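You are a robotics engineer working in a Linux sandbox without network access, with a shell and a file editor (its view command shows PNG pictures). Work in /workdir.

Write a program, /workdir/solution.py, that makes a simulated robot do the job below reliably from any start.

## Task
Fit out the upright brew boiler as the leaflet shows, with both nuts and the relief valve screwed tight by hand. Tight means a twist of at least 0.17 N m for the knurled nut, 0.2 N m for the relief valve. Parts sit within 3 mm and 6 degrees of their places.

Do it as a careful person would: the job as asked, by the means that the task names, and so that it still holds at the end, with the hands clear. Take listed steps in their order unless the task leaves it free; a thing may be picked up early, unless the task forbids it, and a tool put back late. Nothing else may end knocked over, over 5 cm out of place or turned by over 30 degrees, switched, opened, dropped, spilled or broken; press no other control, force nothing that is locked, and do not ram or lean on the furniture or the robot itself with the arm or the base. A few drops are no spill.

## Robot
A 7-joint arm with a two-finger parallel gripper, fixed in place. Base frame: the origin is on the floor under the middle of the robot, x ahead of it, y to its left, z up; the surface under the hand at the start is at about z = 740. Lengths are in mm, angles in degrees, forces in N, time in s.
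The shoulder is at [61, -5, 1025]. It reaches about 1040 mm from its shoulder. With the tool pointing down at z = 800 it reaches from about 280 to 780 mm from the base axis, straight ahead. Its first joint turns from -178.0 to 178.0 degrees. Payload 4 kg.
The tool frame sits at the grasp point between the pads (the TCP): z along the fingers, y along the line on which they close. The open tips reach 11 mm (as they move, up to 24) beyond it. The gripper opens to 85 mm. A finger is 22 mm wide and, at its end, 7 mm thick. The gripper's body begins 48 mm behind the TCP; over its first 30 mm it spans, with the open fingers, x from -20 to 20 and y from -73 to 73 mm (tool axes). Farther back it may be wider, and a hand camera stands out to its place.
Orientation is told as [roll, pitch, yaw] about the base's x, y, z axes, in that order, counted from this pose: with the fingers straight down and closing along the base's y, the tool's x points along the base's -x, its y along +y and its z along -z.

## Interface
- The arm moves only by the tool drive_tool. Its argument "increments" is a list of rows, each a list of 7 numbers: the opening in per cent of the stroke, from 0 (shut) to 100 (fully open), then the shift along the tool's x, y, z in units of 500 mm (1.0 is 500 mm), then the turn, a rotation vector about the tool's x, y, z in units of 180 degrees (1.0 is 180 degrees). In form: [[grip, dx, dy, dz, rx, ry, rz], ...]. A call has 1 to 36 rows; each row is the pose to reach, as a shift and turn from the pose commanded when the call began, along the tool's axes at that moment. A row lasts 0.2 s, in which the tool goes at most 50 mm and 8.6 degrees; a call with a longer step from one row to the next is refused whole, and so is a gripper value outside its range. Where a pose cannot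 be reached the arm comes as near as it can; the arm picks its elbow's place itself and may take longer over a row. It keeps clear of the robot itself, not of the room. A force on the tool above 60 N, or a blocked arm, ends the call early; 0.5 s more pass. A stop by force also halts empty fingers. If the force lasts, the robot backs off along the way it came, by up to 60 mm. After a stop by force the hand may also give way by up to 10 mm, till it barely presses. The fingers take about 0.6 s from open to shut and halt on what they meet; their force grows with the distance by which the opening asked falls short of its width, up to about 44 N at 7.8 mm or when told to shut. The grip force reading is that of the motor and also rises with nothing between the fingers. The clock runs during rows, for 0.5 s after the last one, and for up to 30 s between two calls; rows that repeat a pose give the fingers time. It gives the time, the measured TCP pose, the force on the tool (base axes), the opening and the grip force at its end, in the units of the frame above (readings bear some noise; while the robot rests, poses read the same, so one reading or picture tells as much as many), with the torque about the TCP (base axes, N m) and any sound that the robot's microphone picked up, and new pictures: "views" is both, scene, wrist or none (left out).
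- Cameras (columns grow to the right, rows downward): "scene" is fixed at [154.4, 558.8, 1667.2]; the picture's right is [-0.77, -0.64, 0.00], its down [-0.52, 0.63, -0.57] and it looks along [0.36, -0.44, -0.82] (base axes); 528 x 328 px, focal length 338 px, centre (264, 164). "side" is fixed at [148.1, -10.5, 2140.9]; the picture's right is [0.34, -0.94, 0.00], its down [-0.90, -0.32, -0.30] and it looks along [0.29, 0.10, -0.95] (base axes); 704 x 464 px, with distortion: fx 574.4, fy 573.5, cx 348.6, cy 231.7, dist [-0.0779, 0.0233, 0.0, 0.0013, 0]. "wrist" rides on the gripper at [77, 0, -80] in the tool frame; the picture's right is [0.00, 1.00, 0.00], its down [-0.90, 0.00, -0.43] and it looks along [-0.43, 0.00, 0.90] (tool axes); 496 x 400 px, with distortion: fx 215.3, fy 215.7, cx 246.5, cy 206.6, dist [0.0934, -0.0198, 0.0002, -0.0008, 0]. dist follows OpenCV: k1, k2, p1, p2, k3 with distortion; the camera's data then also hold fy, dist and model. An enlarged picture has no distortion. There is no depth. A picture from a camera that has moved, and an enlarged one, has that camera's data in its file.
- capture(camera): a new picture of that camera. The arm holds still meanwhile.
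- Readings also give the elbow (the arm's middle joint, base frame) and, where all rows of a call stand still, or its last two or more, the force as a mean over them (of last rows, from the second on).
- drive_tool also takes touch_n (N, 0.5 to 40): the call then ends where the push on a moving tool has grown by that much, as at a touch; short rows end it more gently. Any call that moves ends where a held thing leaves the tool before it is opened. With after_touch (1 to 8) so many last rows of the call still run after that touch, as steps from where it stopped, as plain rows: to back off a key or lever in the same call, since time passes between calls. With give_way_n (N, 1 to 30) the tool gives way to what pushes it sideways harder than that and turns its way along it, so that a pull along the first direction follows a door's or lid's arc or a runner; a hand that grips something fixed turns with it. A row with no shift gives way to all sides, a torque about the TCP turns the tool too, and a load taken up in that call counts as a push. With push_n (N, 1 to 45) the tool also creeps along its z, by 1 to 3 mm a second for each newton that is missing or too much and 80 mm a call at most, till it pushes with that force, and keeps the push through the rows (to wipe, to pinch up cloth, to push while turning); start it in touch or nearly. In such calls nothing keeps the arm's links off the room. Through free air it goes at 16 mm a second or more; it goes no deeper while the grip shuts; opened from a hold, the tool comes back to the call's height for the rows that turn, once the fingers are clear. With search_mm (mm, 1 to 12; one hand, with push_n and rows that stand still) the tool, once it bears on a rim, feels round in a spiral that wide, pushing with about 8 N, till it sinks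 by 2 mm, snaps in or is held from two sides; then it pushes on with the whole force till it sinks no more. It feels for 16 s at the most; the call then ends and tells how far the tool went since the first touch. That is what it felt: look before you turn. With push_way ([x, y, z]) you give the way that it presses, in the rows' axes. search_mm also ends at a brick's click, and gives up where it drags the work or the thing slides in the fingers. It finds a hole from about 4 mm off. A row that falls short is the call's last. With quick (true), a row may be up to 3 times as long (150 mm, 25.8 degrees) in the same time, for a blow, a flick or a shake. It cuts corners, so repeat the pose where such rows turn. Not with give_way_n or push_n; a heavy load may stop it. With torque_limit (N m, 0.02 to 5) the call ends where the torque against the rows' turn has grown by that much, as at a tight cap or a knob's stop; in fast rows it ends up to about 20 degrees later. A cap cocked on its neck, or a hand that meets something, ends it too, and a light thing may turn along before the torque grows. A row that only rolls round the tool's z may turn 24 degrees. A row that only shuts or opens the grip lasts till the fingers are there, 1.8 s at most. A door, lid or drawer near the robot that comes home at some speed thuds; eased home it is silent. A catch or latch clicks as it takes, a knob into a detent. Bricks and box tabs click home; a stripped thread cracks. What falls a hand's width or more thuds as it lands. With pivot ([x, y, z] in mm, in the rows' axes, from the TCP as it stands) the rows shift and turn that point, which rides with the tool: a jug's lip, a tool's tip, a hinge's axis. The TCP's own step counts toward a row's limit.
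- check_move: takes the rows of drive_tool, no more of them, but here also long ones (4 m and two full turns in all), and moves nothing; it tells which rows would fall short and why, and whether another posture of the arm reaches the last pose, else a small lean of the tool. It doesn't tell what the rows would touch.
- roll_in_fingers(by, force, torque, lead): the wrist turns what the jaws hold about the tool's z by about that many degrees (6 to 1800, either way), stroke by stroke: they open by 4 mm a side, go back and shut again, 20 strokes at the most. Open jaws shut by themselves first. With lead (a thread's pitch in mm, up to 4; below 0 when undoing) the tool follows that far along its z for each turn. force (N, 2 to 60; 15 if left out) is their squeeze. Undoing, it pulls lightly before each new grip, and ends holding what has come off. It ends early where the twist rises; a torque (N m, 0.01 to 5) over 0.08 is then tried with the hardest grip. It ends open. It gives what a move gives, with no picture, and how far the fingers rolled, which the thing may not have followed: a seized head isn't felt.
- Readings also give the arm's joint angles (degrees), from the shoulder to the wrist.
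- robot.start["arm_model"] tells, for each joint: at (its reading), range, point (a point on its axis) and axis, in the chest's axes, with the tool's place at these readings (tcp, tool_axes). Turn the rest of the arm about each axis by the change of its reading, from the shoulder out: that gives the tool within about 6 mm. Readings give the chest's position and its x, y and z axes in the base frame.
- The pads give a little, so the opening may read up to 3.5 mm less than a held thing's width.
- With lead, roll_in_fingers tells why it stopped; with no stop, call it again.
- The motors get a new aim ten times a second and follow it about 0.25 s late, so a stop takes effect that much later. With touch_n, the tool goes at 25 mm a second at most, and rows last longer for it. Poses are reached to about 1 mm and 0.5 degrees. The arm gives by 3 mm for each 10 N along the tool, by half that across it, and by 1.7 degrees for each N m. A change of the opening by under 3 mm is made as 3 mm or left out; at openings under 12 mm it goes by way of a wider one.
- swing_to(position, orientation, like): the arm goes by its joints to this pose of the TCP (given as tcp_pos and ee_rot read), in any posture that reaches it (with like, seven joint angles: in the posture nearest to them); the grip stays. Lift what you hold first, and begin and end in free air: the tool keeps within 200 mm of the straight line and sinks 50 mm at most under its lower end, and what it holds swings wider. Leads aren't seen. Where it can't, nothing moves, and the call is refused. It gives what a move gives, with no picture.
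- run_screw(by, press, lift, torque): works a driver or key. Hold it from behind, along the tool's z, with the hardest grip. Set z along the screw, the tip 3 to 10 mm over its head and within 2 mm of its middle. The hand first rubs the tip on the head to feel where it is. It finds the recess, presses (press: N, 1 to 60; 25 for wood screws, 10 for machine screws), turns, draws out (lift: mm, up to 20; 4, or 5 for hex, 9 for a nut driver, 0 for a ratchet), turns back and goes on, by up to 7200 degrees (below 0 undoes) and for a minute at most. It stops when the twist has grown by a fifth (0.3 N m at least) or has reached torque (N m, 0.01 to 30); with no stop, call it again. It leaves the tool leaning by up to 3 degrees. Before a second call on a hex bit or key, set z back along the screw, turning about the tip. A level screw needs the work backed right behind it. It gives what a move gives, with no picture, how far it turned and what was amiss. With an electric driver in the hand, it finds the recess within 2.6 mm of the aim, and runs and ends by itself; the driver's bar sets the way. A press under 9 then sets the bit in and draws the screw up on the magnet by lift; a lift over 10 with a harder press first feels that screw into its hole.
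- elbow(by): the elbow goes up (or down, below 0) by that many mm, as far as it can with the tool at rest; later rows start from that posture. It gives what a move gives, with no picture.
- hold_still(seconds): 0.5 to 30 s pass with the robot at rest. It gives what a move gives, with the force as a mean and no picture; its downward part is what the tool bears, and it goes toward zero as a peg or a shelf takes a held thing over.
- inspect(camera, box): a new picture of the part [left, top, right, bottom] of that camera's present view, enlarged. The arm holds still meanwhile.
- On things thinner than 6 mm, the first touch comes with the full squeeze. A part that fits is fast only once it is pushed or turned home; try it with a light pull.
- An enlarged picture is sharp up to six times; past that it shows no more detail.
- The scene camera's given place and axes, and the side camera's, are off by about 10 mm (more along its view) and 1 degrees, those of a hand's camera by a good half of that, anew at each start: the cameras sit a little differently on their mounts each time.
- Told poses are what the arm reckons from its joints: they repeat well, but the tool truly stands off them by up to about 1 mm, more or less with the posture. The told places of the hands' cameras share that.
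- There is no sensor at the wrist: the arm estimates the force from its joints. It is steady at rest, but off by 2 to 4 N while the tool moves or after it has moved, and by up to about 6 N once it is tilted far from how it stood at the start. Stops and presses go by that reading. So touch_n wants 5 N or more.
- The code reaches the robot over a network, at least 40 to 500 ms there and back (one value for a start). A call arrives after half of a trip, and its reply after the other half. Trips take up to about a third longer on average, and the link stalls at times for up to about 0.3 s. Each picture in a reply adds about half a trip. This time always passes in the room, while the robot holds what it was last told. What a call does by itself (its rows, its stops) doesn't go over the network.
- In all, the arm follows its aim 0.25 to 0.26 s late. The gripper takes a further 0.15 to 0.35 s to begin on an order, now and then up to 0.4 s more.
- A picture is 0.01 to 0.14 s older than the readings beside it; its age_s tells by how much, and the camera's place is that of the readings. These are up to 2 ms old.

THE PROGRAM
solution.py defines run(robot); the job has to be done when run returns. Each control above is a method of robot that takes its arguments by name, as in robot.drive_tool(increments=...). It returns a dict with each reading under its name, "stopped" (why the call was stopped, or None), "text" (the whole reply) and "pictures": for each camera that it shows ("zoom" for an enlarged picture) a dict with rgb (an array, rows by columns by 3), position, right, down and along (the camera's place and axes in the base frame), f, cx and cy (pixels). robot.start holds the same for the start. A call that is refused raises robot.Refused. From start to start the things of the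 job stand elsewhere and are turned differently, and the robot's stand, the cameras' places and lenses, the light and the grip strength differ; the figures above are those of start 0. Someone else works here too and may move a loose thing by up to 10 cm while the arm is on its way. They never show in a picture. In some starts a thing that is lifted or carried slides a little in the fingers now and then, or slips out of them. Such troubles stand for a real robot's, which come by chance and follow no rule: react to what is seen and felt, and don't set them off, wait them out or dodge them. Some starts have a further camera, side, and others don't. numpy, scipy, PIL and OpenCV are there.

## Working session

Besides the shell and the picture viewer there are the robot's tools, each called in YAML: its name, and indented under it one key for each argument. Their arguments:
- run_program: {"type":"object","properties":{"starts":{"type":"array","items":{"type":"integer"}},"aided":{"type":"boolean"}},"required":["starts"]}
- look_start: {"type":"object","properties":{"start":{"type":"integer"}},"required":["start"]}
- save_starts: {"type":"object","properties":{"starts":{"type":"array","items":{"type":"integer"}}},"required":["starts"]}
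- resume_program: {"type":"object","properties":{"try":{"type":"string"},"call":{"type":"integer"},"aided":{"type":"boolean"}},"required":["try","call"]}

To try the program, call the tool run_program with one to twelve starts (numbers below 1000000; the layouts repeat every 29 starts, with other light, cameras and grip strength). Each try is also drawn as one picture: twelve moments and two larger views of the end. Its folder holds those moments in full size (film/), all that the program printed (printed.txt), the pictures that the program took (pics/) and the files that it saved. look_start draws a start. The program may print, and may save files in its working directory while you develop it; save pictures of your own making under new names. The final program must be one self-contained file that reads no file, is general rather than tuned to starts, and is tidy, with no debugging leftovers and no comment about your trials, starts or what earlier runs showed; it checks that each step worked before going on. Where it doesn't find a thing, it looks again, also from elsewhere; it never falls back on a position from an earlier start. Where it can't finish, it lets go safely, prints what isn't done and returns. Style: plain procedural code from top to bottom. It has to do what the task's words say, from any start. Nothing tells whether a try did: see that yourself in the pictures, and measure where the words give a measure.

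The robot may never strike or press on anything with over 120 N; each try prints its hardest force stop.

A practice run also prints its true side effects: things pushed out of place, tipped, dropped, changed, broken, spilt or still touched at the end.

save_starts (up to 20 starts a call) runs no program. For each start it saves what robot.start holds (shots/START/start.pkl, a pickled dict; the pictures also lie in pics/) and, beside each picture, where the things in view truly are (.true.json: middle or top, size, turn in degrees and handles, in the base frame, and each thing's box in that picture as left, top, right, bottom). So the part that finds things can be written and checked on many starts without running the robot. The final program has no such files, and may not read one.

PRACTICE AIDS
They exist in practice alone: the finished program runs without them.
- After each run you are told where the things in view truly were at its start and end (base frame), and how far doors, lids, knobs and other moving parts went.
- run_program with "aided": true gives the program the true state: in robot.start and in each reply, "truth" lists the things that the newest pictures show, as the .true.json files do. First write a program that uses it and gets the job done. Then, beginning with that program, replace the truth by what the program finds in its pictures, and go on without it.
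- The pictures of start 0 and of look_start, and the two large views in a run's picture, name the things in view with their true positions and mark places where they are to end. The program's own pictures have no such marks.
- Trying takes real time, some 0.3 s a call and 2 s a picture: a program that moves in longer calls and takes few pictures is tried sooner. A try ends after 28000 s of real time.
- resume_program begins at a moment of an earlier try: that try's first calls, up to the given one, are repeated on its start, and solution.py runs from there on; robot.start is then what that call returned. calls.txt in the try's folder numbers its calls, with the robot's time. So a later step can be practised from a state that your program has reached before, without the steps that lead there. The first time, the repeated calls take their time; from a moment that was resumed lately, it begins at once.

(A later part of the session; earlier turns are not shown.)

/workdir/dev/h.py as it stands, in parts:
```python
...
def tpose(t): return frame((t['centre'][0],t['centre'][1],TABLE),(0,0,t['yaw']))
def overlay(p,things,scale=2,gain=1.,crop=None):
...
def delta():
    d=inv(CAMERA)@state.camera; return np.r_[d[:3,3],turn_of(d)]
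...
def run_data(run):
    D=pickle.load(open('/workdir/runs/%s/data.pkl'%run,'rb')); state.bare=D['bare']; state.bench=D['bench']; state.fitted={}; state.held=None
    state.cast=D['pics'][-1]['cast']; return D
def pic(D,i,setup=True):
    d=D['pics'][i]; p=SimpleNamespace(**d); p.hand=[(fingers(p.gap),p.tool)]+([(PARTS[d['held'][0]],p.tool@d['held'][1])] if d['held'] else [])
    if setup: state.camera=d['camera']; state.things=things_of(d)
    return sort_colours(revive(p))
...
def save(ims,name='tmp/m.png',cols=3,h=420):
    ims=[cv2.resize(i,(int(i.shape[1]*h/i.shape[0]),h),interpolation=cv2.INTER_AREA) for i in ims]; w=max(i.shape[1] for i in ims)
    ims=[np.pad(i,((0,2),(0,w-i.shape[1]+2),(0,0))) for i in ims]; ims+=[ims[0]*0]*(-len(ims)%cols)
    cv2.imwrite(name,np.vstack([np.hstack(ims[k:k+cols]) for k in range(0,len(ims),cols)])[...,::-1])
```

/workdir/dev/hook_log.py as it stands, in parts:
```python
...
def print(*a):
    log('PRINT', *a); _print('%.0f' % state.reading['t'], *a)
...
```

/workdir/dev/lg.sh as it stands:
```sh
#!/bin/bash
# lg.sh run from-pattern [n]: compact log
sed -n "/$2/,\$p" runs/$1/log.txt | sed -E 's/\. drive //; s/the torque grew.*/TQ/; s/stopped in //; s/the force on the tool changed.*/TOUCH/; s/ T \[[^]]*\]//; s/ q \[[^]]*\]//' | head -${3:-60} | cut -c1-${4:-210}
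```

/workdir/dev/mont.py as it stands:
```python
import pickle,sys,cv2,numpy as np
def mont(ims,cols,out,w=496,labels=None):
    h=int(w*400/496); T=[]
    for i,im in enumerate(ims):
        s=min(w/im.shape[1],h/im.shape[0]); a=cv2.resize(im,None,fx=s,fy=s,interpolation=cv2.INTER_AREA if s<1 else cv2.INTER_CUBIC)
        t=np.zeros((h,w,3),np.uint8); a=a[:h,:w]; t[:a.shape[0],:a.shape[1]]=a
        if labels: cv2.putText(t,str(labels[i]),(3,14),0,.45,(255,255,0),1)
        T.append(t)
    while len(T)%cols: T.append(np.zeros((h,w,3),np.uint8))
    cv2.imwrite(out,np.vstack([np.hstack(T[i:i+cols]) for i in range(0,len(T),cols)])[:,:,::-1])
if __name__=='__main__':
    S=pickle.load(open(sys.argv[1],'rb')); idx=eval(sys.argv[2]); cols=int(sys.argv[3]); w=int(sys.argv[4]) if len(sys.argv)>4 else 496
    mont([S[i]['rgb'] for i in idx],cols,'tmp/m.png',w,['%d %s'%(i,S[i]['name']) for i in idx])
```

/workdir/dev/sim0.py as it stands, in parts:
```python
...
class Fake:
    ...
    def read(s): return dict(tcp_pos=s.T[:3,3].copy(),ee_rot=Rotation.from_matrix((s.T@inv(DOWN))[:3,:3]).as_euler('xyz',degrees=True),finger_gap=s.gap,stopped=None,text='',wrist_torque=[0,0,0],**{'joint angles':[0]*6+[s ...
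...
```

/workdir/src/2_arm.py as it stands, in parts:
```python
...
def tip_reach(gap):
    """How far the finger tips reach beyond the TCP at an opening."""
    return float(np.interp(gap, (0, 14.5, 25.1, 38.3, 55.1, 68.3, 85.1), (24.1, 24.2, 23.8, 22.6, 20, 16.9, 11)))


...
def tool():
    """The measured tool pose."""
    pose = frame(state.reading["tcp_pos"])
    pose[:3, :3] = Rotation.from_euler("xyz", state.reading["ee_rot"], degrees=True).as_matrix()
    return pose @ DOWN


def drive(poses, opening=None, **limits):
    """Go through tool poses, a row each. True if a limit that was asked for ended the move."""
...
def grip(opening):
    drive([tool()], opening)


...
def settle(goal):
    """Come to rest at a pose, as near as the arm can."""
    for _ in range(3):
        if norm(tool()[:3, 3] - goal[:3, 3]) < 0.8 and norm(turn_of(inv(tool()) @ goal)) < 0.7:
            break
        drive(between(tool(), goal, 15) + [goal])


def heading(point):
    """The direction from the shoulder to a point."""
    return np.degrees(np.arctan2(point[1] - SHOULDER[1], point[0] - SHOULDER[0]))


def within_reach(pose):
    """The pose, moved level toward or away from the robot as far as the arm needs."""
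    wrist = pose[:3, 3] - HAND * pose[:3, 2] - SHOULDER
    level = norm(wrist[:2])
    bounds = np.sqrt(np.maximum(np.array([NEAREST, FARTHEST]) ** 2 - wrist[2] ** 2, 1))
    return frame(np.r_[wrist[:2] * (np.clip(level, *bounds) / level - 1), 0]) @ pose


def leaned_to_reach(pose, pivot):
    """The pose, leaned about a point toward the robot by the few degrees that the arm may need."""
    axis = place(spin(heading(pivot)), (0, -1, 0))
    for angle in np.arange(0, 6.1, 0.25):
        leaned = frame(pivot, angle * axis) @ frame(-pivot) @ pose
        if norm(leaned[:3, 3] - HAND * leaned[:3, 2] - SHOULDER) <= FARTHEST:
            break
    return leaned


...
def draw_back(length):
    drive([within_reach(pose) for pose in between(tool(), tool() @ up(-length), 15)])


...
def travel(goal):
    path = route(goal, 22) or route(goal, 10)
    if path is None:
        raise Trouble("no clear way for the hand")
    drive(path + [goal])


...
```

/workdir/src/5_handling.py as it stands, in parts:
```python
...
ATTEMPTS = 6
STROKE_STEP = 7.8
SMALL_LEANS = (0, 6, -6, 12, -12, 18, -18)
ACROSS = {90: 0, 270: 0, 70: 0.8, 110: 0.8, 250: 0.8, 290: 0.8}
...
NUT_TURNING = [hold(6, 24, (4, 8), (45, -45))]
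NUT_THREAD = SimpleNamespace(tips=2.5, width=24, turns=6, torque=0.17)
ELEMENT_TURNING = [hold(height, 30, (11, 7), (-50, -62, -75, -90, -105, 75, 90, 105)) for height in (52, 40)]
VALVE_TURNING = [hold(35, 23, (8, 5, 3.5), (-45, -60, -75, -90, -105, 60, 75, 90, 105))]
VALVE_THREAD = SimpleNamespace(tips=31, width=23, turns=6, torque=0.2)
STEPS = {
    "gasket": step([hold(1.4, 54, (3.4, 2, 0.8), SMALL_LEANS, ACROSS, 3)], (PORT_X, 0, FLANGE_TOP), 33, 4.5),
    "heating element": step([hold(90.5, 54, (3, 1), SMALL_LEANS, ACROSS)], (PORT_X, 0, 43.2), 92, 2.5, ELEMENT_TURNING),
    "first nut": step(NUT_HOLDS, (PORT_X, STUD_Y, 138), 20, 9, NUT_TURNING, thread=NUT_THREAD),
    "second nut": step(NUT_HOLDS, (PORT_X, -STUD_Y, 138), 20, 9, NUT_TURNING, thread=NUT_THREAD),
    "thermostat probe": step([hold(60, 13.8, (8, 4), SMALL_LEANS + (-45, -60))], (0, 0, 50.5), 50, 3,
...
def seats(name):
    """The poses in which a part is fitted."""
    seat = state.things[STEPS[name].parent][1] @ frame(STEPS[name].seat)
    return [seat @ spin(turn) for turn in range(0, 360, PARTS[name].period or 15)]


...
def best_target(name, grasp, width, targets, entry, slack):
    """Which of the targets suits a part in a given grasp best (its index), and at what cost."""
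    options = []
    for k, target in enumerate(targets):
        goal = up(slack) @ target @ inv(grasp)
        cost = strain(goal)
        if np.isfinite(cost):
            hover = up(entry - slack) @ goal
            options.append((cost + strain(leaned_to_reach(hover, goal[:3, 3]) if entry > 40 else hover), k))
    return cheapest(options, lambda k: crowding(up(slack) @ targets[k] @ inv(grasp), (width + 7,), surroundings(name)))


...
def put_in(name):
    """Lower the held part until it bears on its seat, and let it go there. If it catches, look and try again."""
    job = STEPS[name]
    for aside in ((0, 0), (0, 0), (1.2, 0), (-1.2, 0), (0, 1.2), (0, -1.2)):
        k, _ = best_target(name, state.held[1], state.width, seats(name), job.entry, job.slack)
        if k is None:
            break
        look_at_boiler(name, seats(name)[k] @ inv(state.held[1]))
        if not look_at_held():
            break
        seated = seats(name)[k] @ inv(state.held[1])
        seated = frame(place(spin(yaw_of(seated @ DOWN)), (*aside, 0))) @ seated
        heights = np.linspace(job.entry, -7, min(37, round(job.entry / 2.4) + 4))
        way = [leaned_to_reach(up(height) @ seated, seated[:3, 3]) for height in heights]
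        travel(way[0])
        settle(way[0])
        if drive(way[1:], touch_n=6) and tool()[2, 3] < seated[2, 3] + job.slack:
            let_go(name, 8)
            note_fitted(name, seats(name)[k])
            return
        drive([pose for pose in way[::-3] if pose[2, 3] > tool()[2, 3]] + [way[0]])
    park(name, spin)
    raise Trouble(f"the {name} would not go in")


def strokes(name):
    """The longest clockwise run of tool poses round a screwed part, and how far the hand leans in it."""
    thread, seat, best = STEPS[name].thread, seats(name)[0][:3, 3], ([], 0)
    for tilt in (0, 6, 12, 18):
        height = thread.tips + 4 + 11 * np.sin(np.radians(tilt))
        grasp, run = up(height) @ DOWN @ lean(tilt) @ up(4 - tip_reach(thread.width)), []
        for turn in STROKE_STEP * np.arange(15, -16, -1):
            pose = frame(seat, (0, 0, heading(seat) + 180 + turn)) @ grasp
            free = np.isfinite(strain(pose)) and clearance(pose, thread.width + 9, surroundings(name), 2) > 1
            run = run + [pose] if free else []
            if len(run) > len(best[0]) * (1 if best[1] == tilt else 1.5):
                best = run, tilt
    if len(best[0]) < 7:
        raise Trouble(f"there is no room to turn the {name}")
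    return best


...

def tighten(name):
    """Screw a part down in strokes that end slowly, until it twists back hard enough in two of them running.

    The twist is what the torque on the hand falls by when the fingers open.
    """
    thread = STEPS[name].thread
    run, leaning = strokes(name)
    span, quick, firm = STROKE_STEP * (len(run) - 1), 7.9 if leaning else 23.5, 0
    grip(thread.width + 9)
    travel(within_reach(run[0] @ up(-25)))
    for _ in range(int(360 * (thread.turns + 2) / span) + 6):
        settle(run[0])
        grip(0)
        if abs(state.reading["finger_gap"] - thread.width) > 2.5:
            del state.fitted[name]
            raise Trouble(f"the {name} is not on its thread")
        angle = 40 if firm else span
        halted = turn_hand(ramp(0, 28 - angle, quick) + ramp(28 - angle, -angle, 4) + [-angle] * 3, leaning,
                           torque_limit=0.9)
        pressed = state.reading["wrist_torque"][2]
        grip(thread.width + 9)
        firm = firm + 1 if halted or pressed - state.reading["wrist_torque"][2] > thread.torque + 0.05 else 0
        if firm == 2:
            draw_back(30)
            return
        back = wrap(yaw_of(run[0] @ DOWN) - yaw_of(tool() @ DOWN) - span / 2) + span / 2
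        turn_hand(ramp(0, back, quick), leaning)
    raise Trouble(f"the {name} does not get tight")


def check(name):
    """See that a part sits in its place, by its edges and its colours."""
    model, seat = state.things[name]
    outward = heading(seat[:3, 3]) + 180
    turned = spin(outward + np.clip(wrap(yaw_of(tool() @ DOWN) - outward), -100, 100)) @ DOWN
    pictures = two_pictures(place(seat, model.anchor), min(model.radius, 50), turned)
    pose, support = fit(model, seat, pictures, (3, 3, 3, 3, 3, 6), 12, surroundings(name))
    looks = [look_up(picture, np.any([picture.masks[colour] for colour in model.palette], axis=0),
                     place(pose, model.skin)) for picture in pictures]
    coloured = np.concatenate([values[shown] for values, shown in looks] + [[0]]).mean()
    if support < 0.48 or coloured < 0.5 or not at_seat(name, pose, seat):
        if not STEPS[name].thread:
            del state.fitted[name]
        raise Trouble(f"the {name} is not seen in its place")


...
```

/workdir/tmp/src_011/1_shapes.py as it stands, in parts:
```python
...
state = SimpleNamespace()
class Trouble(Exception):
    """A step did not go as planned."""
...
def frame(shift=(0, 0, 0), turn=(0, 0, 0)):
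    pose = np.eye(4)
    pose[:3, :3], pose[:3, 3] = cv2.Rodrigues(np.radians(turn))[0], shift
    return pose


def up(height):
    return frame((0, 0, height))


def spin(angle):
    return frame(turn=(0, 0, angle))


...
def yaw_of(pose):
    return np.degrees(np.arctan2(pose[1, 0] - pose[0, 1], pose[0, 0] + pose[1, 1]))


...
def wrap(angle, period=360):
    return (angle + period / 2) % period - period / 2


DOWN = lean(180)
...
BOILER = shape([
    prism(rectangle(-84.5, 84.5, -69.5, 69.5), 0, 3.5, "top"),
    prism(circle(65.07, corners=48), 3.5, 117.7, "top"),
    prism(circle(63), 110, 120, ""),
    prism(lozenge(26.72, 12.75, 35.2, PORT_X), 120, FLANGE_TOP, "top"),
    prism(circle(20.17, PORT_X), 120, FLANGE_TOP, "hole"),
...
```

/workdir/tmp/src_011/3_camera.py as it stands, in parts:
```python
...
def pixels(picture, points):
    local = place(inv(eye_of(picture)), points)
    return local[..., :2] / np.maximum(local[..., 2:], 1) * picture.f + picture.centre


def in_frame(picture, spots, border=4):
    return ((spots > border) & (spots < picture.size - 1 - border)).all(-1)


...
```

```bash
cd /workdir && python3 - <<'EOF'
import re
s=open('src/5_handling.py').read()
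a=s.index('def strokes(name):'); b=s.index('def check(name):')
s=s[:a]+'''def tighten(name):
    """Screw a part down with the wrist, until it twists back with somewhat more than the torque that it needs."""
    thread, seat = STEPS[name].thread, seats(name)[0][:3, 3]
    tips = seat + (0, 0, thread.tips)
    start = frame(tips, (0, 0, heading(seat) + 270)) @ DOWN @ up(-tip_reach(thread.width))
    start = leaned_to_reach(start, tips + (0, 0, 4), 10)
    grip(thread.width + 9)
    travel(within_reach(start @ up(-25)))
    for _ in range(3):
        settle(start)
        grip(thread.width - 3)
        if abs(state.reading["finger_gap"] - thread.width) > 2:
            del state.fitted[name]
            raise Trouble(f"the {name} is not on its thread")
        state.reading = state.robot.roll_in_fingers(by=1080, force=15, torque=thread.torque + 0.06, lead=1)
        state.opening, stopped = state.reading["finger_gap"], state.reading["stopped"]
        if stopped and "asked" in stopped:
            draw_back(30)
            return
        if stopped:
            raise Trouble(stopped)
        rolled = wrap(yaw_of(inv(start) @ tool()) - 90) + 90
        drive([tool() @ spin(-angle) for angle in np.linspace(0, rolled, 10)[1:]])
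    raise Trouble(f"the {name} does not get tight")


'''+s[b:]
s=s.replace('STROKE_STEP = 7.8\n','').replace('tips=2.5, width=24, turns=6, torque=0.17','tips=5, width=24, torque=0.17').replace('tips=31, width=23, turns=6, torque=0.2','tips=36, width=23, torque=0.2')
s=s.replace('leaned_to_reach(hover, goal[:3, 3])','leaned_to_reach(hover, goal[:3, 3], 6)').replace('seated[:3, 3]) for height','seated[:3, 3], 6) for height')
open('src/5_handling.py','w').write(s)
s=open('src/2_arm.py').read()
s=s.replace('def leaned_to_reach(pose, pivot):','def leaned_to_reach(pose, pivot, most):').replace('np.arange(0, 6.1, 0.25)','np.arange(0, most + 0.1, 0.25)')
open('src/2_arm.py','w').write(s)
EOF
for s in 9 15; do echo == $s; grep -n -B7 "did not close on the heating" runs/012_start$s/log.txt | grep -v "snap" | sed -E 's/\. drive //; s/ T \[[^]]*\]//; s/ q \[[^]]*\]//' | cut -c1-200 | head -40; done; grep "locate heating\|plan_grasp heating" runs/012_start9/log.txt | cut -c1-230 | head -30
```

```text
== 9
97- 127.3 #59     < plan_grasp heating element parking spin slant 19 goal [ 725.8 -267.   775.4] spare 12 flat 0 cpu 0.7
98- 127.3 #59     > pick heating element
99- 127.3 #60       n=1 g=42.0  -> [724.3, -221.5, 902.8] [16.5, -6.5, -176.5] gap 42.0 F [0.7, -1.9, -0.5]  
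100- 130.7 #61       n=5 g=42.0  -> [731.1, -250.2, 823.9] [18.0, -6.4, -178.0] gap 42.0 F [1.3, -1.2, -1.4]  
101- 132.6 #62       n=4 g=42.0  -> [727.4, -261.4, 792.6] [18.5, -6.2, -177.5] gap 42.0 F [1.6, -0.1, 0.3]  
102- 134.2 #63       n=5 g=42.0 {'touch_n': 8} -> [725.8, -266.7, 776.1] [18.3, -6.6, -177.5] gap 42.0 F [0.7, -0.2, -0.5]  
103- 136.8 #64       n=1 g=0.0  -> [725.7, -266.7, 775.8] [18.3, -6.6, -177.5] gap 32.5 F [0.5, -0.2, -0.6]  
104: 139.2 #64   PRINT Trouble with the heating element: the fingers did not close on the heating element.
--
157- 198.1 #91     < plan_grasp heating element parking spin slant 20 goal [ 726.  -268.1  772.3] spare 12 flat 0 cpu 0.6
158- 198.1 #91     > pick heating element
159- 198.1 #92       n=1 g=42.0  -> [749.1, -193.6, 888.9] [31.2, -4.5, -179.8] gap 42.3 F [1.3, -0.7, -0.9]  
160- 201.7 #93       n=4 g=42.0  -> [730.3, -252.0, 821.1] [18.2, -7.4, -177.1] gap 42.3 F [0.8, -0.3, -0.7]  
161- 203.5 #94       n=4 g=42.0  -> [727.5, -261.8, 789.6] [18.2, -7.4, -177.1] gap 42.3 F [0.5, -0.1, -0.4]  
162- 205.1 #95       n=5 g=42.0 {'touch_n': 8} -> [726.6, -268.1, 771.6] [18.2, -7.4, -177.1] gap 42.3 F [-0.1, -0.5, 1.5]  
163- 207.0 #96       n=1 g=0.0  -> [726.7, -267.9, 771.9] [18.2, -7.4, -177.1] gap 32.5 F [0.0, -0.7, 1.6]  
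164: 209.1 #96   PRINT Trouble with the heating element: the fingers did not close on the heating element.
--
217- 266.8 #123     < plan_grasp heating element parking spin slant 20 goal [ 726.5 -267.   775.7] spare 12 flat 0 cpu 0.7
218- 266.8 #123     > pick heating element
219- 266.8 #124       n=1 g=42.0  -> [748.0, -193.9, 889.4] [31.1, -4.1, -179.8] gap 42.8 F [0.2, -1.0, -1.0]  
220- 270.9 #125       n=4 g=42.0  -> [731.0, -250.8, 824.7] [18.4, -6.7, -176.9] gap 42.3 F [1.1, -0.6, 0.4]  
221- 272.7 #126       n=4 g=42.0  -> [728.0, -261.1, 792.2] [18.4, -6.8, -177.0] gap 42.8 F [1.4, -1.3, 0.5]  
222- 274.4 #127       n=5 g=42.0 {'touch_n': 8} -> [727.0, -266.7, 775.9] [18.3, -7.0, -177.4] gap 42.3 F [0.8, 0.1, 0.2]  
223- 276.2 #128       n=1 g=0.0  -> [726.9, -266.9, 775.8] [18.3, -6.9, -177.4] gap 32.5 F [1.0, -0.1, 0.3]  
224: 277.6 #128   PRINT Trouble with the heating element: the fingers did not close on the heating element.
--
277- 336.2 #155     < plan_grasp heating element parking spin slant 20 goal [ 726.5 -266.7  775.7] spare 12 flat 0 cpu 0.8
278- 336.2 #155     > pick heating element
279- 336.2 #156       n=1 g=42.0  -> [749.0, -193.6, 888.1] [31.4, -4.5, -179.9] gap 42.0 F [0.7, -0.4, -0.1]  
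280- 340.4 #157       n=4 g=42.0  -> [731.0, -250.2, 824.5] [18.3, -6.9, -176.9] gap 42.0 F [0.1, -0.9, -0.4]  
281- 342.1 #158       n=4 g=42.0  -> [728.7, -261.1, 792.9] [18.4, -6.9, -176.9] gap 42.0 F [1.4, -1.1, 1.0]  
282- 343.8 #159       n=5 g=42.0 {'touch_n': 8} -> [726.4, -266.4, 775.1] [18.4, -6.9, -177.4] gap 42.0 F [0.7, -0.5, 1.6]  
283- 345.6 #160       n=1 g=0.0  -> [726.8, -266.6, 775.6] [18.4, -6.8, -177.4] gap 32.5 F [0.1, -0.6, 1.1]  
284: 347.6 #160   PRINT Trouble with the heating element: the fingers did not close on the heating element.
== 15
456- 657.5 #343     > pick heating element
457- 657.5 #344       n=1 g=42.0  -> [537.3, -221.7, 913.6] [12.3, -2.4, 178.1] gap 42.5 F [1.2, 1.5, 1.6]  
458- 660.6 #345       n=4 g=42.0  -> [520.7, -244.4, 827.3] [9.7, -2.6, 177.9] gap 42.5 F [1.6, 1.1, -0.8]  
459- 662.2 #346       n=4 g=42.0  -> [519.6, -247.4, 793.9] [9.7, -2.6, 178.0] gap 42.5 F [1.2, 0.1, -0.1]  
460- 663.8 #347       n=2 g=42.0  -> [519.8, -248.8, 793.8] [9.7, -2.6, 178.5] gap 42.5 F [1.5, 0.5, -0.4]  
461- 665.0 #348       n=5 g=42.0 {'touch_n': 8} -> [517.7, -251.8, 776.1] [9.7, -2.6, 178.0] gap 42.5 F [2.7, -1.1, -0.6]  
462- 666.8 #349       n=1 g=0.0  -> [517.8, -251.5, 777.0] [9.3, -2.5, 178.0] gap 32.4 F [2.5, -1.2, -0.3]  
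463: 668.7 #349   PRINT Trouble with the heating element: the fingers did not close on the heating element.
--
519- 727.6 #377       n=1 g=42.0  -> [536.3, -225.2, 913.6] [10.3, -1.8, 177.9] gap 42.1 F [0.3, 1.9, -0.1]  
520- 731.0 #378       n=4 g=42.0  -> [520.4, -242.4, 827.0] [11.0, -2.7, 178.3] gap 42.1 F [1.1, 2.1, 0.9]  
521- 732.6 #379       n=4 g=42.0  -> [518.8, -247.1, 794.4] [11.0, -2.7, 178.3] gap 42.1 F [3.0, 2.6, -0.4]  
522- 734.2 #380       n=2 g=42.0  -> [519.0, -248.9, 794.9] [11.0, -2.7, 178.3] gap 42.1 F [2.9, 2.5, -0.6]  
523- 735.4 #381       n=2 g=42.0  -> [519.7, -247.9, 793.7] [11.0, -2.7, 178.3] gap 42.1 F [3.3, 1.4, -0.4]  
524- 736.7 #382       n=5 g=42.0 {'touch_n': 8} -> [517.2, -251.2, 776.8] [11.3, -2.4, 178.2] gap 42.1 F [2.3, 0.8, -0.7]  
525- 738.5 #383       n=1 g=0.0  -> [517.3, -251.1, 777.3] [11.3, -2.4, 178.3] gap 32.4 F [2.1, 1.1, -0.7]  
526: 740.4 #383   PRINT Trouble with the heating element: the fingers did not close on the heating element.
--
581- 798.0 #410     > pick heating element
582- 798.0 #411       n=1 g=42.0  -> [537.4, -222.5, 914.0] [11.8, -2.2, 178.2] gap 41.8 F [1.9, 2.0, -0.9]  
583- 801.4 #412       n=4 g=42.0  -> [520.0, -241.4, 826.7] [10.9, -2.8, 178.3] gap 41.8 F [2.3, 2.2, 0.3]  
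584- 803.0 #413       n=4 g=42.0  -> [519.5, -249.0, 794.1] [10.9, -2.7, 178.3] gap 41.8 F [3.4, 1.9, 1.5]  
585- 804.7 #414       n=2 g=42.0  -> [518.8, -248.1, 794.6] [11.0, -2.8, 178.3] gap 41.8 F [3.1, 1.9, 1.0]  
586- 805.9 #415       n=5 g=42.0 {'touch_n': 8} -> [517.6, -251.0, 775.6] [11.2, -2.5, 178.3] gap 41.8 F [2.3, 1.7, 1.1]  
587- 807.7 #416       n=1 g=0.0  -> [517.6, -251.2, 776.1] [11.2, -2.4, 178.3] gap 32.4 F [2.2, 1.8, 1.7]  
588: 809.1 #416   PRINT Trouble with the heating element: the fingers did not close on the heating element.
--
642- 866.5 #443     < plan_grasp heating element parking spin slant 11 goal [ 517.9 -251.3  776.4] spare 12 flat 0 cpu 0.2
643- 866.5 #443     > pick heating element
644- 866.5 #444       n=1 g=42.0  -> [537.2, -224.7, 912.8] [10.5, -2.7, 177.6] gap 42.1 F [2.3, 0.7, 0.0]  
645- 869.3 #445       n=4 g=42.0  -> [521.2, -241.3, 826.6] [11.2, -2.8, 178.2] gap 42.1 F [2.1, 1.1, 0.3]  
646- 870.9 #446       n=4 g=42.0  -> [518.5, -248.4, 794.1] [10.9, -2.5, 178.1] gap 42.1 F [2.1, 1.1, -0.2]  
647- 872.5 #447       n=5 g=42.0 {'touch_n': 8} -> [518.4, -251.2, 776.2] [11.2, -2.8, 178.1] gap 42.1 F [1.9, 1.6, 1.8]  
648- 874.3 #448       n=1 g=0.0  -> [518.3, -251.1, 776.3] [11.2, -2.8, 178.1] gap 32.4 F [2.4, 1.6, 1.8]  
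649: 876.5 #448   PRINT Trouble with the heating element: the fingers did not close on the heating element.
  64.3 #32       < locate heating element [ 739.3 -270.1  762. ] yaw 21.0 tilt 82.0 sure 0.53 truth [([735.0, -270.0, 762.0], -115.0, 83)] cpu 2.8
 120.8 #55     < plan_grasp heating element parking spin slant 18 goal [ 726.7 -268.4  771.8] spare 12 flat 0 cpu 0.5
 127.3 #59     < locate heating element [ 738.  -270.5  761.9] yaw 18.7 tilt 82.2 sure 0.55 truth [([735.0, -270.0, 762.0], -115.0, 83)] cpu 0.7
 127.3 #59     < plan_grasp heating element parking spin slant 19 goal [ 725.8 -267.   775.4] spare 12 flat 0 cpu 0.7
 178.4 #87     < locate heating element [ 739.  -270.2  762.2] yaw 21.4 tilt 81.8 sure 0.55 truth [([735.0, -271.0, 762.0], -115.0, 83)] cpu 2.5
 178.4 #87     < plan_grasp heating element parking spin slant 31 goal [ 738.2 -262.   775.8] spare 12 flat 0 cpu 0.4
 198.1 #91     < locate heating element [ 738.4 -270.2  762.3] yaw 19.4 tilt 83.2 sure 0.52 truth [([735.0, -271.0, 762.0], -115.0, 83)] cpu 0.7
 198.1 #91     < plan_grasp heating element parking spin slant 20 goal [ 726.  -268.1  772.3] spare 12 flat 0 cpu 0.6
 247.8 #119     < locate heating element [ 739.3 -270.2  762.6] yaw 21.5 tilt 81.3 sure 0.55 truth [([735.0, -270.0, 762.0], -115.0, 83)] cpu 2.5
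 247.8 #119     < plan_grasp heating element parking spin slant 31 goal [ 738.3 -262.   776.2] spare 12 flat 0 cpu 0.4
 266.8 #123     < locate heating element [ 738.7 -270.4  762. ] yaw 19.3 tilt 82.7 sure 0.53 truth [([735.0, -270.0, 762.0], -115.0, 83)] cpu 0.7
 266.8 #123     < plan_grasp heating element parking spin slant 20 goal [ 726.5 -267.   775.7] spare 12 flat 0 cpu 0.7
 316.5 #151     < locate heating element [ 739.4 -270.   762.2] yaw 21.5 tilt 81.8 sure 0.56 truth [([735.0, -271.0, 762.0], -115.0, 83)] cpu 2.7
 316.5 #151     < plan_grasp heating element parking spin slant 32 goal [ 738.5 -261.8  775.8] spare 12 flat 0 cpu 0.4
 336.2 #155     < locate heating element [ 738.7 -270.1  762.1] yaw 19.3 tilt 82.7 sure 0.54 truth [([735.0, -271.0, 762.0], -115.0, 83)] cpu 0.7
 336.2 #155     < plan_grasp heating element parking spin slant 20 goal [ 726.5 -266.7  775.7] spare 12 flat 0 cpu 0.8
 386.0 #183     < locate heating element [ 740.1 -270.2  762.2] yaw 21.0 tilt 81.1 sure 0.53 truth [([735.0, -270.0, 762.0], -115.0, 83)] cpu 2.9
 386.0 #183     < plan_grasp heating element parking spin slant 31 goal [ 739.2 -262.   775.8] spare 12 flat 0 cpu 0.5
 406.3 #187     < locate heating element [ 738.2 -270.8  762.9] yaw 19.0 tilt 84.0 sure 0.51 truth [([735.0, -270.0, 762.0], -115.0, 83)] cpu 0.8
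 406.3 #187     < plan_grasp heating element parking spin slant 34 goal [ 737.8 -262.   776.2] spare 12 flat 0 cpu 0.9
 442.1 #204     < plan_grasp heating element parking None slant 0 goal [ 532.1 -428.3  848.9] spare 12 flat 0 cpu 0.0
 450.3 #208     < locate heating element [ 536.3 -424.1  794. ] yaw 76.7 tilt 0.0 sure 0.63 truth [([536.0, -424.0, 790.0], -103.0, 0)] cpu 0.5
 450.3 #208     < plan_grasp heating element parking None slant 0 goal [ 536.3 -424.1  847.7] spare 12 flat 0 cpu 0.0
```

```bash
cd /workdir && sed -i 's/hold(height, 30, (11, 7)/hold(height, 32.5, (11, 7)/' src/5_handling.py && grep -n "PRINT\|> \(take\|park\|put_in\)" runs/012_start15/log.txt | cut -c1-160 | head -40; dev/lg.sh 012_start15 "> take heating" 75 230 | grep -v snap
```

```text
3:   4.1 #1   > take gasket
26:  35.9 #22       PRINT Looking again: the boiler was not found.
48:  74.3 #43       PRINT Looking again: the boiler was not found.
70: 111.8 #64       PRINT Looking again: the boiler was not found.
71: 111.8 #64   PRINT Trouble with the gasket: the gasket was not found.
97: 154.8 #87     PRINT Looking again: the boiler was not found.
119: 194.3 #108     PRINT Looking again: the boiler was not found.
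151: 254.0 #139     PRINT Looking again: the boiler was not seen clearly.
152: 254.0 #139   PRINT Trouble with the gasket: the gasket was not found.
178: 290.8 #162     PRINT Looking again: the boiler was not found.
210: 349.5 #193     PRINT Looking again: the boiler was not seen clearly.
262: 404.5 #224   > take gasket
277: 434.3 #234   > put_in gasket
315: 471.7 #259   > take heating element
332: 491.6 #271   > put_in heating element
390: 581.7 #310     > park heating element
398: 594.2 #315   PRINT Trouble with the heating element: the heating element did not come to stand.
401: 597.0 #316   PRINT Trouble with the heating element: the part left the fingers.
448: 636.9 #339   > take heating element
463: 668.7 #349   PRINT Trouble with the heating element: the fingers did not close on the heating element.
510: 705.7 #372   > take heating element
526: 740.4 #383   PRINT Trouble with the heating element: the fingers did not close on the heating element.
573: 776.8 #406   > take heating element
588: 809.1 #416   PRINT Trouble with the heating element: the fingers did not close on the heating element.
635: 846.4 #439   > take heating element
649: 876.5 #448   PRINT Trouble with the heating element: the fingers did not close on the heating element.
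653: 879.6 #450 PRINT Not done: heating element, first nut, second nut, thermostat probe, copper washer, relief valve.
 471.7 #259   > take heating element
 471.7 #259     < plan_grasp heating element parking None slant 15 goal [ 764.9 -274.2  849.1] spare 12 flat 0 cpu 0.0
 471.7 #260     n=14 g=62.0  -> [644.7, -294.1, 915.8] [-2.8, 14.8, -172.6] gap 62.3 F [1.3, 0.7, -0.3]  
 476.0 #262     n=5 g=62.0  -> [731.5, -282.6, 939.9] [-2.6, 14.5, -172.5] gap 62.3 F [1.1, 1.4, -0.8]  
 478.3 #263     < locate heating element [ 770.4 -273.9  794. ] yaw 97.9 tilt 0.0 sure 0.57 truth [([769.0, -274.0, 790.0], -82.0, 0)] cpu 0.6
 478.3 #263     < plan_grasp heating element parking None slant 18 goal [ 765.2 -274.6  846.8] spare 12 flat 0 cpu 0.0
 478.3 #263     > pick heating element
 478.3 #264       n=1 g=66.0  -> [731.0, -282.5, 939.2] [-2.6, 14.5, -172.5] gap 66.2 F [1.5, 1.1, -1.0]  
 480.9 #265       n=3 g=66.0  -> [749.3, -277.1, 896.2] [0.1, 18.2, -172.2] gap 66.2 F [1.1, 0.6, 1.0]  
 482.3 #266       n=4 g=66.0  -> [759.9, -274.7, 863.3] [0.3, 17.7, -172.1] gap 66.2 F [-0.5, 1.1, -0.6]  
 483.9 #267       n=2 g=66.0  -> [759.4, -276.0, 864.4] [0.0, 18.2, -172.2] gap 66.2 F [0.0, 0.8, -1.1]  
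 485.1 #268       n=2 g=66.0  -> [759.5, -274.9, 862.5] [-0.3, 17.9, -171.9] gap 66.2 F [-0.5, 0.9, -0.5]  
 486.4 #269       n=5 g=66.0 {'touch_n': 8} -> [765.6, -275.1, 848.8] [0.2, 18.2, -172.3] gap 66.2 F [1.2, 1.7, -0.8]  
 488.2 #270       n=1 g=0.0  -> [765.6, -274.8, 848.0] [0.2, 18.2, -172.3] gap 54.0 F [0.6, 2.1, -1.0]  
 490.1 #271       n=3 g=0.0  -> [765.5, -274.6, 882.1] [0.2, 18.1, -172.3] gap 54.0 F [-0.4, 2.5, -4.4]  
 491.6 #271   > put_in heating element
 491.6 #272     n=21 g=0.0  -> [528.7, 17.1, 1033.3] [-0.4, 17.8, -140.1] gap 54.0 F [0.6, 0.7, -2.7]  
 496.8 #273       fit boiler [562.9  42.3 816.3] yaw -49.9 tilt 0.2 moved [ 0.2 -0.8 -0. ] [-0.  -0.   0.2] support 0.94
 496.8 #273     < track_boiler True [562.5  42.4 740.5] yaw -49.9 tilt 0.2 truth [([563.0, 42.0, 816.0], -50.0, 0)] cpu 0.1
 496.8 #274     held moved True [-1.6  0.6 -1.3] [ 0.1  0.1 -0.1] world [530.4  19.3 979.2] yaw 130.4 tilt 0.7 truth [([531.0, 20.0, 976.0], -49.0, 1)]
 496.8 #275     n=4 g=0.0  -> [547.6, 56.7, 983.9] [0.3, 18.3, -140.5] gap 54.0 F [2.0, 0.8, -5.1]  
 499.9 #276     n=2 g=0.0  -> [546.6, 57.5, 983.7] [0.3, 17.8, -139.9] gap 54.0 F [0.9, 1.4, -4.8]  
 501.1 #277     n=36 g=0.0 {'touch_n': 6} -> [547.1, 56.9, 912.5] [-0.2, 17.6, -140.1] gap 54.0 F [1.4, -0.2, -4.6] row 28: TOUCH
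 507.5 #278     n=10 g=0.0  -> [545.6, 57.5, 984.7] [-0.2, 18.1, -140.6] gap 53.6 F [0.8, 1.3, -5.2]  
 510.3 #279     n=5 g=0.0  -> [529.4, 17.3, 1031.4] [0.2, 18.1, -140.0] gap 53.6 F [-0.8, 1.0, -3.9]  
 512.1 #280       fit boiler [563.   42.2 816.3] yaw -49.9 tilt 0.2 moved [0.2 0.1 0. ] [-0. -0.  0.] support 0.92
 512.1 #280     < track_boiler True [562.7  42.3 740.5] yaw -49.9 tilt 0.2 truth [([563.0, 42.0, 816.0], -50.0, 0)] cpu 0.1
 512.1 #281     held moved True [0.2 0.2 0.2] [ 0.1 -0.  -0.3] world [532.   19.3 977.2] yaw 130.6 tilt 0.1 truth [([532.0, 20.0, 971.0], -45.0, 0)]
 512.1 #282     n=4 g=0.0  -> [546.1, 57.3, 983.9] [0.1, 18.0, -140.5] gap 53.6 F [0.4, 1.5, -4.7]  
 515.2 #283     n=36 g=0.0 {'touch_n': 6} -> [547.7, 56.5, 916.7] [0.1, 18.0, -140.6] gap 53.6 F [0.6, 0.2, -2.8] row 27: TOUCH
 521.4 #284     n=10 g=0.0  -> [545.6, 57.5, 984.0] [0.1, 18.0, -140.5] gap 53.3 F [1.3, 1.2, -3.8]  
 524.2 #285     n=5 g=0.0  -> [529.6, 18.0, 1031.7] [0.1, 18.0, -140.5] gap 53.3 F [1.7, 1.2, -3.7]  
 526.0 #286       fit boiler [562.9  42.5 816.3] yaw -49.9 tilt 0.2 moved [-0.3  0.1 -0. ] [ 0.  0. -0.] support 0.92
 526.0 #286     < track_boiler True [562.6  42.6 740.5] yaw -49.9 tilt 0.2 truth [([563.0, 42.0, 816.0], -50.0, 0)] cpu 0.1
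 526.0 #287     held moved True [0.4 0.  0.1] [ 0.1 -0.  -0.4] world [532.4  20.2 977.5] yaw 130.6 tilt 0.2 truth [([532.0, 20.0, 971.0], -42.0, 1)]
 526.0 #288     n=4 g=0.0  -> [545.2, 56.4, 983.7] [0.1, 17.9, -141.0] gap 53.3 F [-0.2, 1.7, -5.3]  
 529.1 #289     n=36 g=0.0 {'touch_n': 6} -> [545.0, 56.4, 917.9] [0.0, 17.8, -141.0] gap 53.3 F [0.0, 1.8, -2.2] row 27: TOUCH
 535.2 #290     n=10 g=0.0  -> [545.2, 56.2, 983.7] [0.1, 17.9, -141.0] gap 53.3 F [1.4, 0.8, -5.6]  
 538.0 #291     n=5 g=0.0  -> [528.7, 18.2, 1032.4] [0.0, 18.0, -141.0] gap 53.3 F [2.2, 0.1, -3.0]  
 539.9 #292       fit boiler [562.9  42.4 816.3] yaw -49.8 tilt 0.2 moved [ 0.2 -0.1  0. ] [-0.  -0.   0.1] support 0.92
 539.9 #292     < track_boiler True [562.6  42.4 740.5] yaw -49.8 tilt 0.2 truth [([563.0, 42.0, 816.0], -50.0, 0)] cpu 0.1
 539.9 #293     held moved True [ 0.1  0.  -0. ] [ 0.1 -0.  -0.3] world [531.5  20.5 978.3] yaw 130.5 tilt 0.3 truth [([532.0, 20.0, 972.0], -43.0, 0)]
 539.9 #294     n=4 g=0.0  -> [546.7, 58.4, 983.2] [0.2, 18.1, -141.2] gap 53.3 F [0.3, 2.1, -2.6]  
 542.9 #295     n=2 g=0.0  -> [546.8, 56.9, 984.3] [0.2, 18.1, -141.3] gap 53.3 F [1.0, 2.0, -2.8]  
 544.1 #296     n=2 g=0.0  -> [547.2, 57.5, 983.7] [0.2, 18.1, -141.3] gap 53.3 F [1.0, 2.0, -2.1]  
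 545.3 #297     n=36 g=0.0 {'touch_n': 6} -> [546.6, 58.2, 918.0] [-0.4, 18.0, -141.5] gap 53.3 F [-0.8, 0.7, -3.6] row 27: TOUCH
 551.6 #298     n=9 g=0.0  -> [546.3, 57.6, 983.7] [0.1, 18.0, -141.3] gap 53.3 F [0.1, -0.4, -5.4]  
 554.2 #299     n=5 g=0.0  -> [529.2, 18.5, 1032.2] [0.2, 17.8, -141.2] gap 53.3 F [0.1, 2.6, -4.2]  
 556.0 #300       fit boiler [562.9  42.2 816.3] yaw -49.8 tilt 0.2 moved [ 0.1 -0.1 -0. ] [ 0.  0. -0.] support 0.92
 556.0 #300     < track_boiler True [562.6  42.3 740.5] yaw -49.8 tilt 0.2 truth [([563.0, 42.0, 816.0], -50.0, 0)] cpu 0.1
 556.0 #301     held moved True [-0.1 -0.  -0. ] [ 0.1  0.  -0.2] world [532.   20.5 978.1] yaw 130.4 tilt 0.3 truth [([532.0, 20.0, 972.0], -43.0, 0)]
 556.0 #302     n=4 g=0.0  -> [547.1, 56.5, 983.9] [0.2, 17.9, -141.2] gap 53.3 F [-0.8, 2.2, -3.5]  
 559.1 #303     n=36 g=0.0 {'touch_n': 6} -> [546.9, 55.2, 917.7] [0.0, 18.2, -141.8] gap 53.3 F [-1.0, -0.2, -3.5] row 27: TOUCH
 565.2 #304     n=10 g=0.0  -> [546.1, 56.8, 983.7] [0.0, 17.8, -141.5] gap 53.3 F [0.8, 0.6, -4.9]  
 568.0 #305     n=4 g=0.0  -> [529.1, 18.2, 1032.0] [0.0, 17.8, -141.4] gap 53.3 F [1.1, 0.8, -3.9]  
 569.7 #306       fit boiler [562.9  42.2 816.3] yaw -49.8 tilt 0.2 moved [0.1 0.  0. ] [-0. -0.  0.] support 0.91
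 569.7 #306     < track_boiler True [562.6  42.3 740.5] yaw -49.8 tilt 0.2 truth [([563.0, 42.0, 816.0], -50.0, 0)] cpu 0.1
 569.7 #307     held moved True [-0. -0. -0.] [ 0.1  0.  -0.3] world [531.7  20.4 977.9] yaw 130.6 tilt 0.4 truth [([532.0, 20.0, 971.0], -43.0, 1)]
 569.7 #308     n=4 g=0.0  -> [544.9, 57.8, 983.5] [0.3, 18.2, -141.7] gap 53.3 F [-0.6, 1.1, -2.9]  
 572.7 #309     n=36 g=0.0 {'touch_n': 6} -> [545.5, 57.6, 917.7] [0.1, 18.0, -142.1] gap 53.3 F [-0.3, 1.3, -2.4] row 27: TOUCH
 578.9 #310     n=10 g=0.0  -> [544.6, 57.7, 983.7] [0.1, 18.0, -141.6] gap 53.3 F [1.1, 1.6, -5.3]  
```

View /workdir/runs/012_start15/film.png

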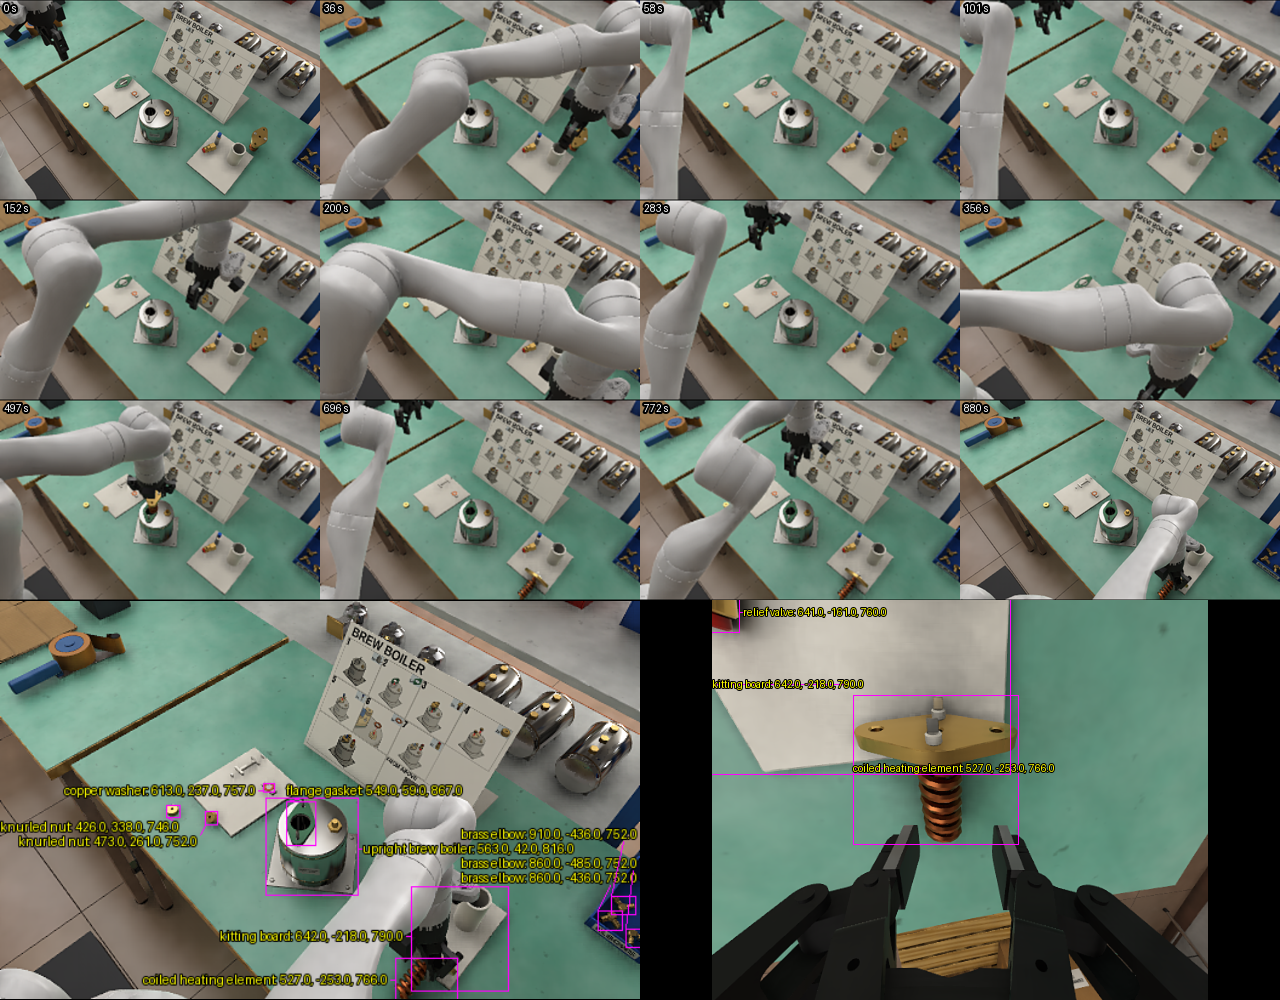

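```bash
cd /workdir && sed -n 3,26p runs/012_start15/log.txt | grep snap | tr '\n' ' '; grep -n "snap\|cam \|fit boiler" runs/012_start15/log.txt | sed -n '60,130p' | cut -c1-120 | awk '{printf "%s | ", $0} END {print ""}' | sed 's/  */ /g' | cut -c1-2500; cat > dev/b1.py <<'EOF'
exec(open('/workdir/dev/h.py').read())
run=sys.argv[1]; ids=eval(sys.argv[2]); D=run_data(run)
P=[pic(D,i) for i in ids]; state.camera=D['pics'][-1]['camera']
t=[t for p in P for t in p.truth or [] if 'boiler' in t['name']][0]
P=[p for p in P if in_frame(p,pixels(p,np.array(t['centre'])))]
ims=[overlay(p,[(BOILER,tpose(t))],2,crop=25) for p in P]
save(ims+[overlay(p,[(BOILER,tpose(t))],2,crop=25)*0+cv2.resize(np.zeros((2,2,3),np.uint8),(1,1))[0,0] for p in P][:0],cols=3,h=330)
print(len(P),delta())
EOF
python3 dev/b1.py 012_start15 "range(0,9)"
```

```text
   8.1 #4       snap 0   10.6 #6       snap 1   13.1 #8       snap 2   15.8 #10       snap 3   18.9 #12       snap 4   25.4 #14       snap 5   28.0 #16       snap 6   30.5 #18       snap 7   33.1 #20       snap 8   35.9 #22       snap 9 140: 233.3 #129 snap 59 | 142: 241.3 #131 snap 60 | 144: 244.8 #133 snap 61 | 146: 248.3 #135 snap 62 | 148: 251.9 #137 snap 63 | 150: 254.0 #139 snap 64 | 159: 263.0 #144 snap 65 | 161: 265.5 #146 snap 66 | 163: 268.0 #148 snap 67 | 165: 270.4 #150 snap 68 | 167: 273.7 #152 snap 69 | 169: 280.2 #154 snap 70 | 171: 282.9 #156 snap 71 | 173: 285.5 #158 snap 72 | 175: 288.0 #160 snap 73 | 177: 290.8 #162 snap 74 | 181: 301.8 #165 snap 75 | 183: 304.4 #167 snap 76 | 185: 307.0 #169 snap 77 | 187: 309.7 #171 snap 78 | 189: 311.9 #173 snap 79 | 191: 318.6 #175 snap 80 | 193: 321.2 #177 snap 81 | 195: 323.7 #179 snap 82 | 197: 326.2 #181 snap 83 | 199: 328.7 #183 snap 84 | 201: 336.8 #185 snap 85 | 203: 340.3 #187 snap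 86 | 205: 343.7 #189 snap 87 | 207: 347.4 #191 snap 88 | 209: 349.5 #193 snap 89 | 213: 356.3 #196 snap 90 | 215: 358.8 #198 snap 91 | 217: 361.3 #200 snap 92 | 219: 363.9 #202 snap 93 | 221: 366.7 #204 snap 94 | 223: 373.4 #206 snap 95 | 225: 375.9 #208 snap 96 | 227: 378.5 #210 snap 97 | 229: 381.1 #212 snap 98 | 231: 383.8 #214 snap 99 | 233: 391.8 #216 snap 100 | 235: 395.3 #218 snap 101 | 237: 398.8 #220 snap 102 | 239: 402.5 #222 snap 103 | 241: 404.5 #224 snap 104 | 261: cam [2.6 6.8 1.1] [-0.72, -0.57, -0.27] cpu 26.7 | 265: 422.7 #226 snap 105 | 267: 424.8 #228 snap 106 | 279: 438.2 #236 snap 107 | 280: 438.2 #236 fit boiler [563.5 42.9 816.3] yaw -50.0 tilt 0.2 moved [0.1 0.5 0. ] [ 0. 0. -0.3] support 0.9 | 282: 438.2 #237 snap 108 | 289: 449.1 #243 snap 109 | 290: 449.1 #243 fit boiler [563.3 43.2 816.3] yaw -50.0 tilt 0.2 moved [-0.3 0. -0. ] [ 0. 0. -0.] support 0.9 | 292: 449.1 #244 snap 110 | 298: 456.6 #249 snap 111 | 299: 456.6 #249 fit boiler [563.4 42.9 816.3] yaw -50.1 tilt 0.2 moved [ 0.3 -0.1 0. ] [ 0. 0. -0.] support 0.8 | 301: 456.6 #250 snap 112 | 310: 469.6 #257 snap 113 | 312: 471.7 #259 snap 114 | 318: 476.0 #261 snap 115 | 320: 478.3 #263 snap 116 | 334: 496.8 #273 snap 117 | 335: 496.8 #273 fit boiler [562.9 42.3 816.3] yaw -49.9 tilt 0.2 moved [ 0.2 -0.8 -0. ] [-0. -0. 0.2] support | 337: 496.8 #274 snap 118 | 344: 512.1 #280 snap 119 | 345: 512.1 #280 fit boiler [563. 42.2 816.3] yaw -49.9 tilt 0.2 moved [0.2 0.1 0. ] [-0. -0. 0.] support 0.92 | 347: 512.1 #281 snap 120 | 353: 526.0 #286 snap 121 | 354: 526.0 #286 fit boiler [562.9 42.5 816.3] yaw -49.9 tilt 0.2 moved [-0.3 0.1 -0. ] [ 0. 0. -0.] support 0.9 | 356: 526.0 #287 snap 122 | 
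6 [ 2.64  6.84  1.07 -0.72 -0.57 -0.27]
```

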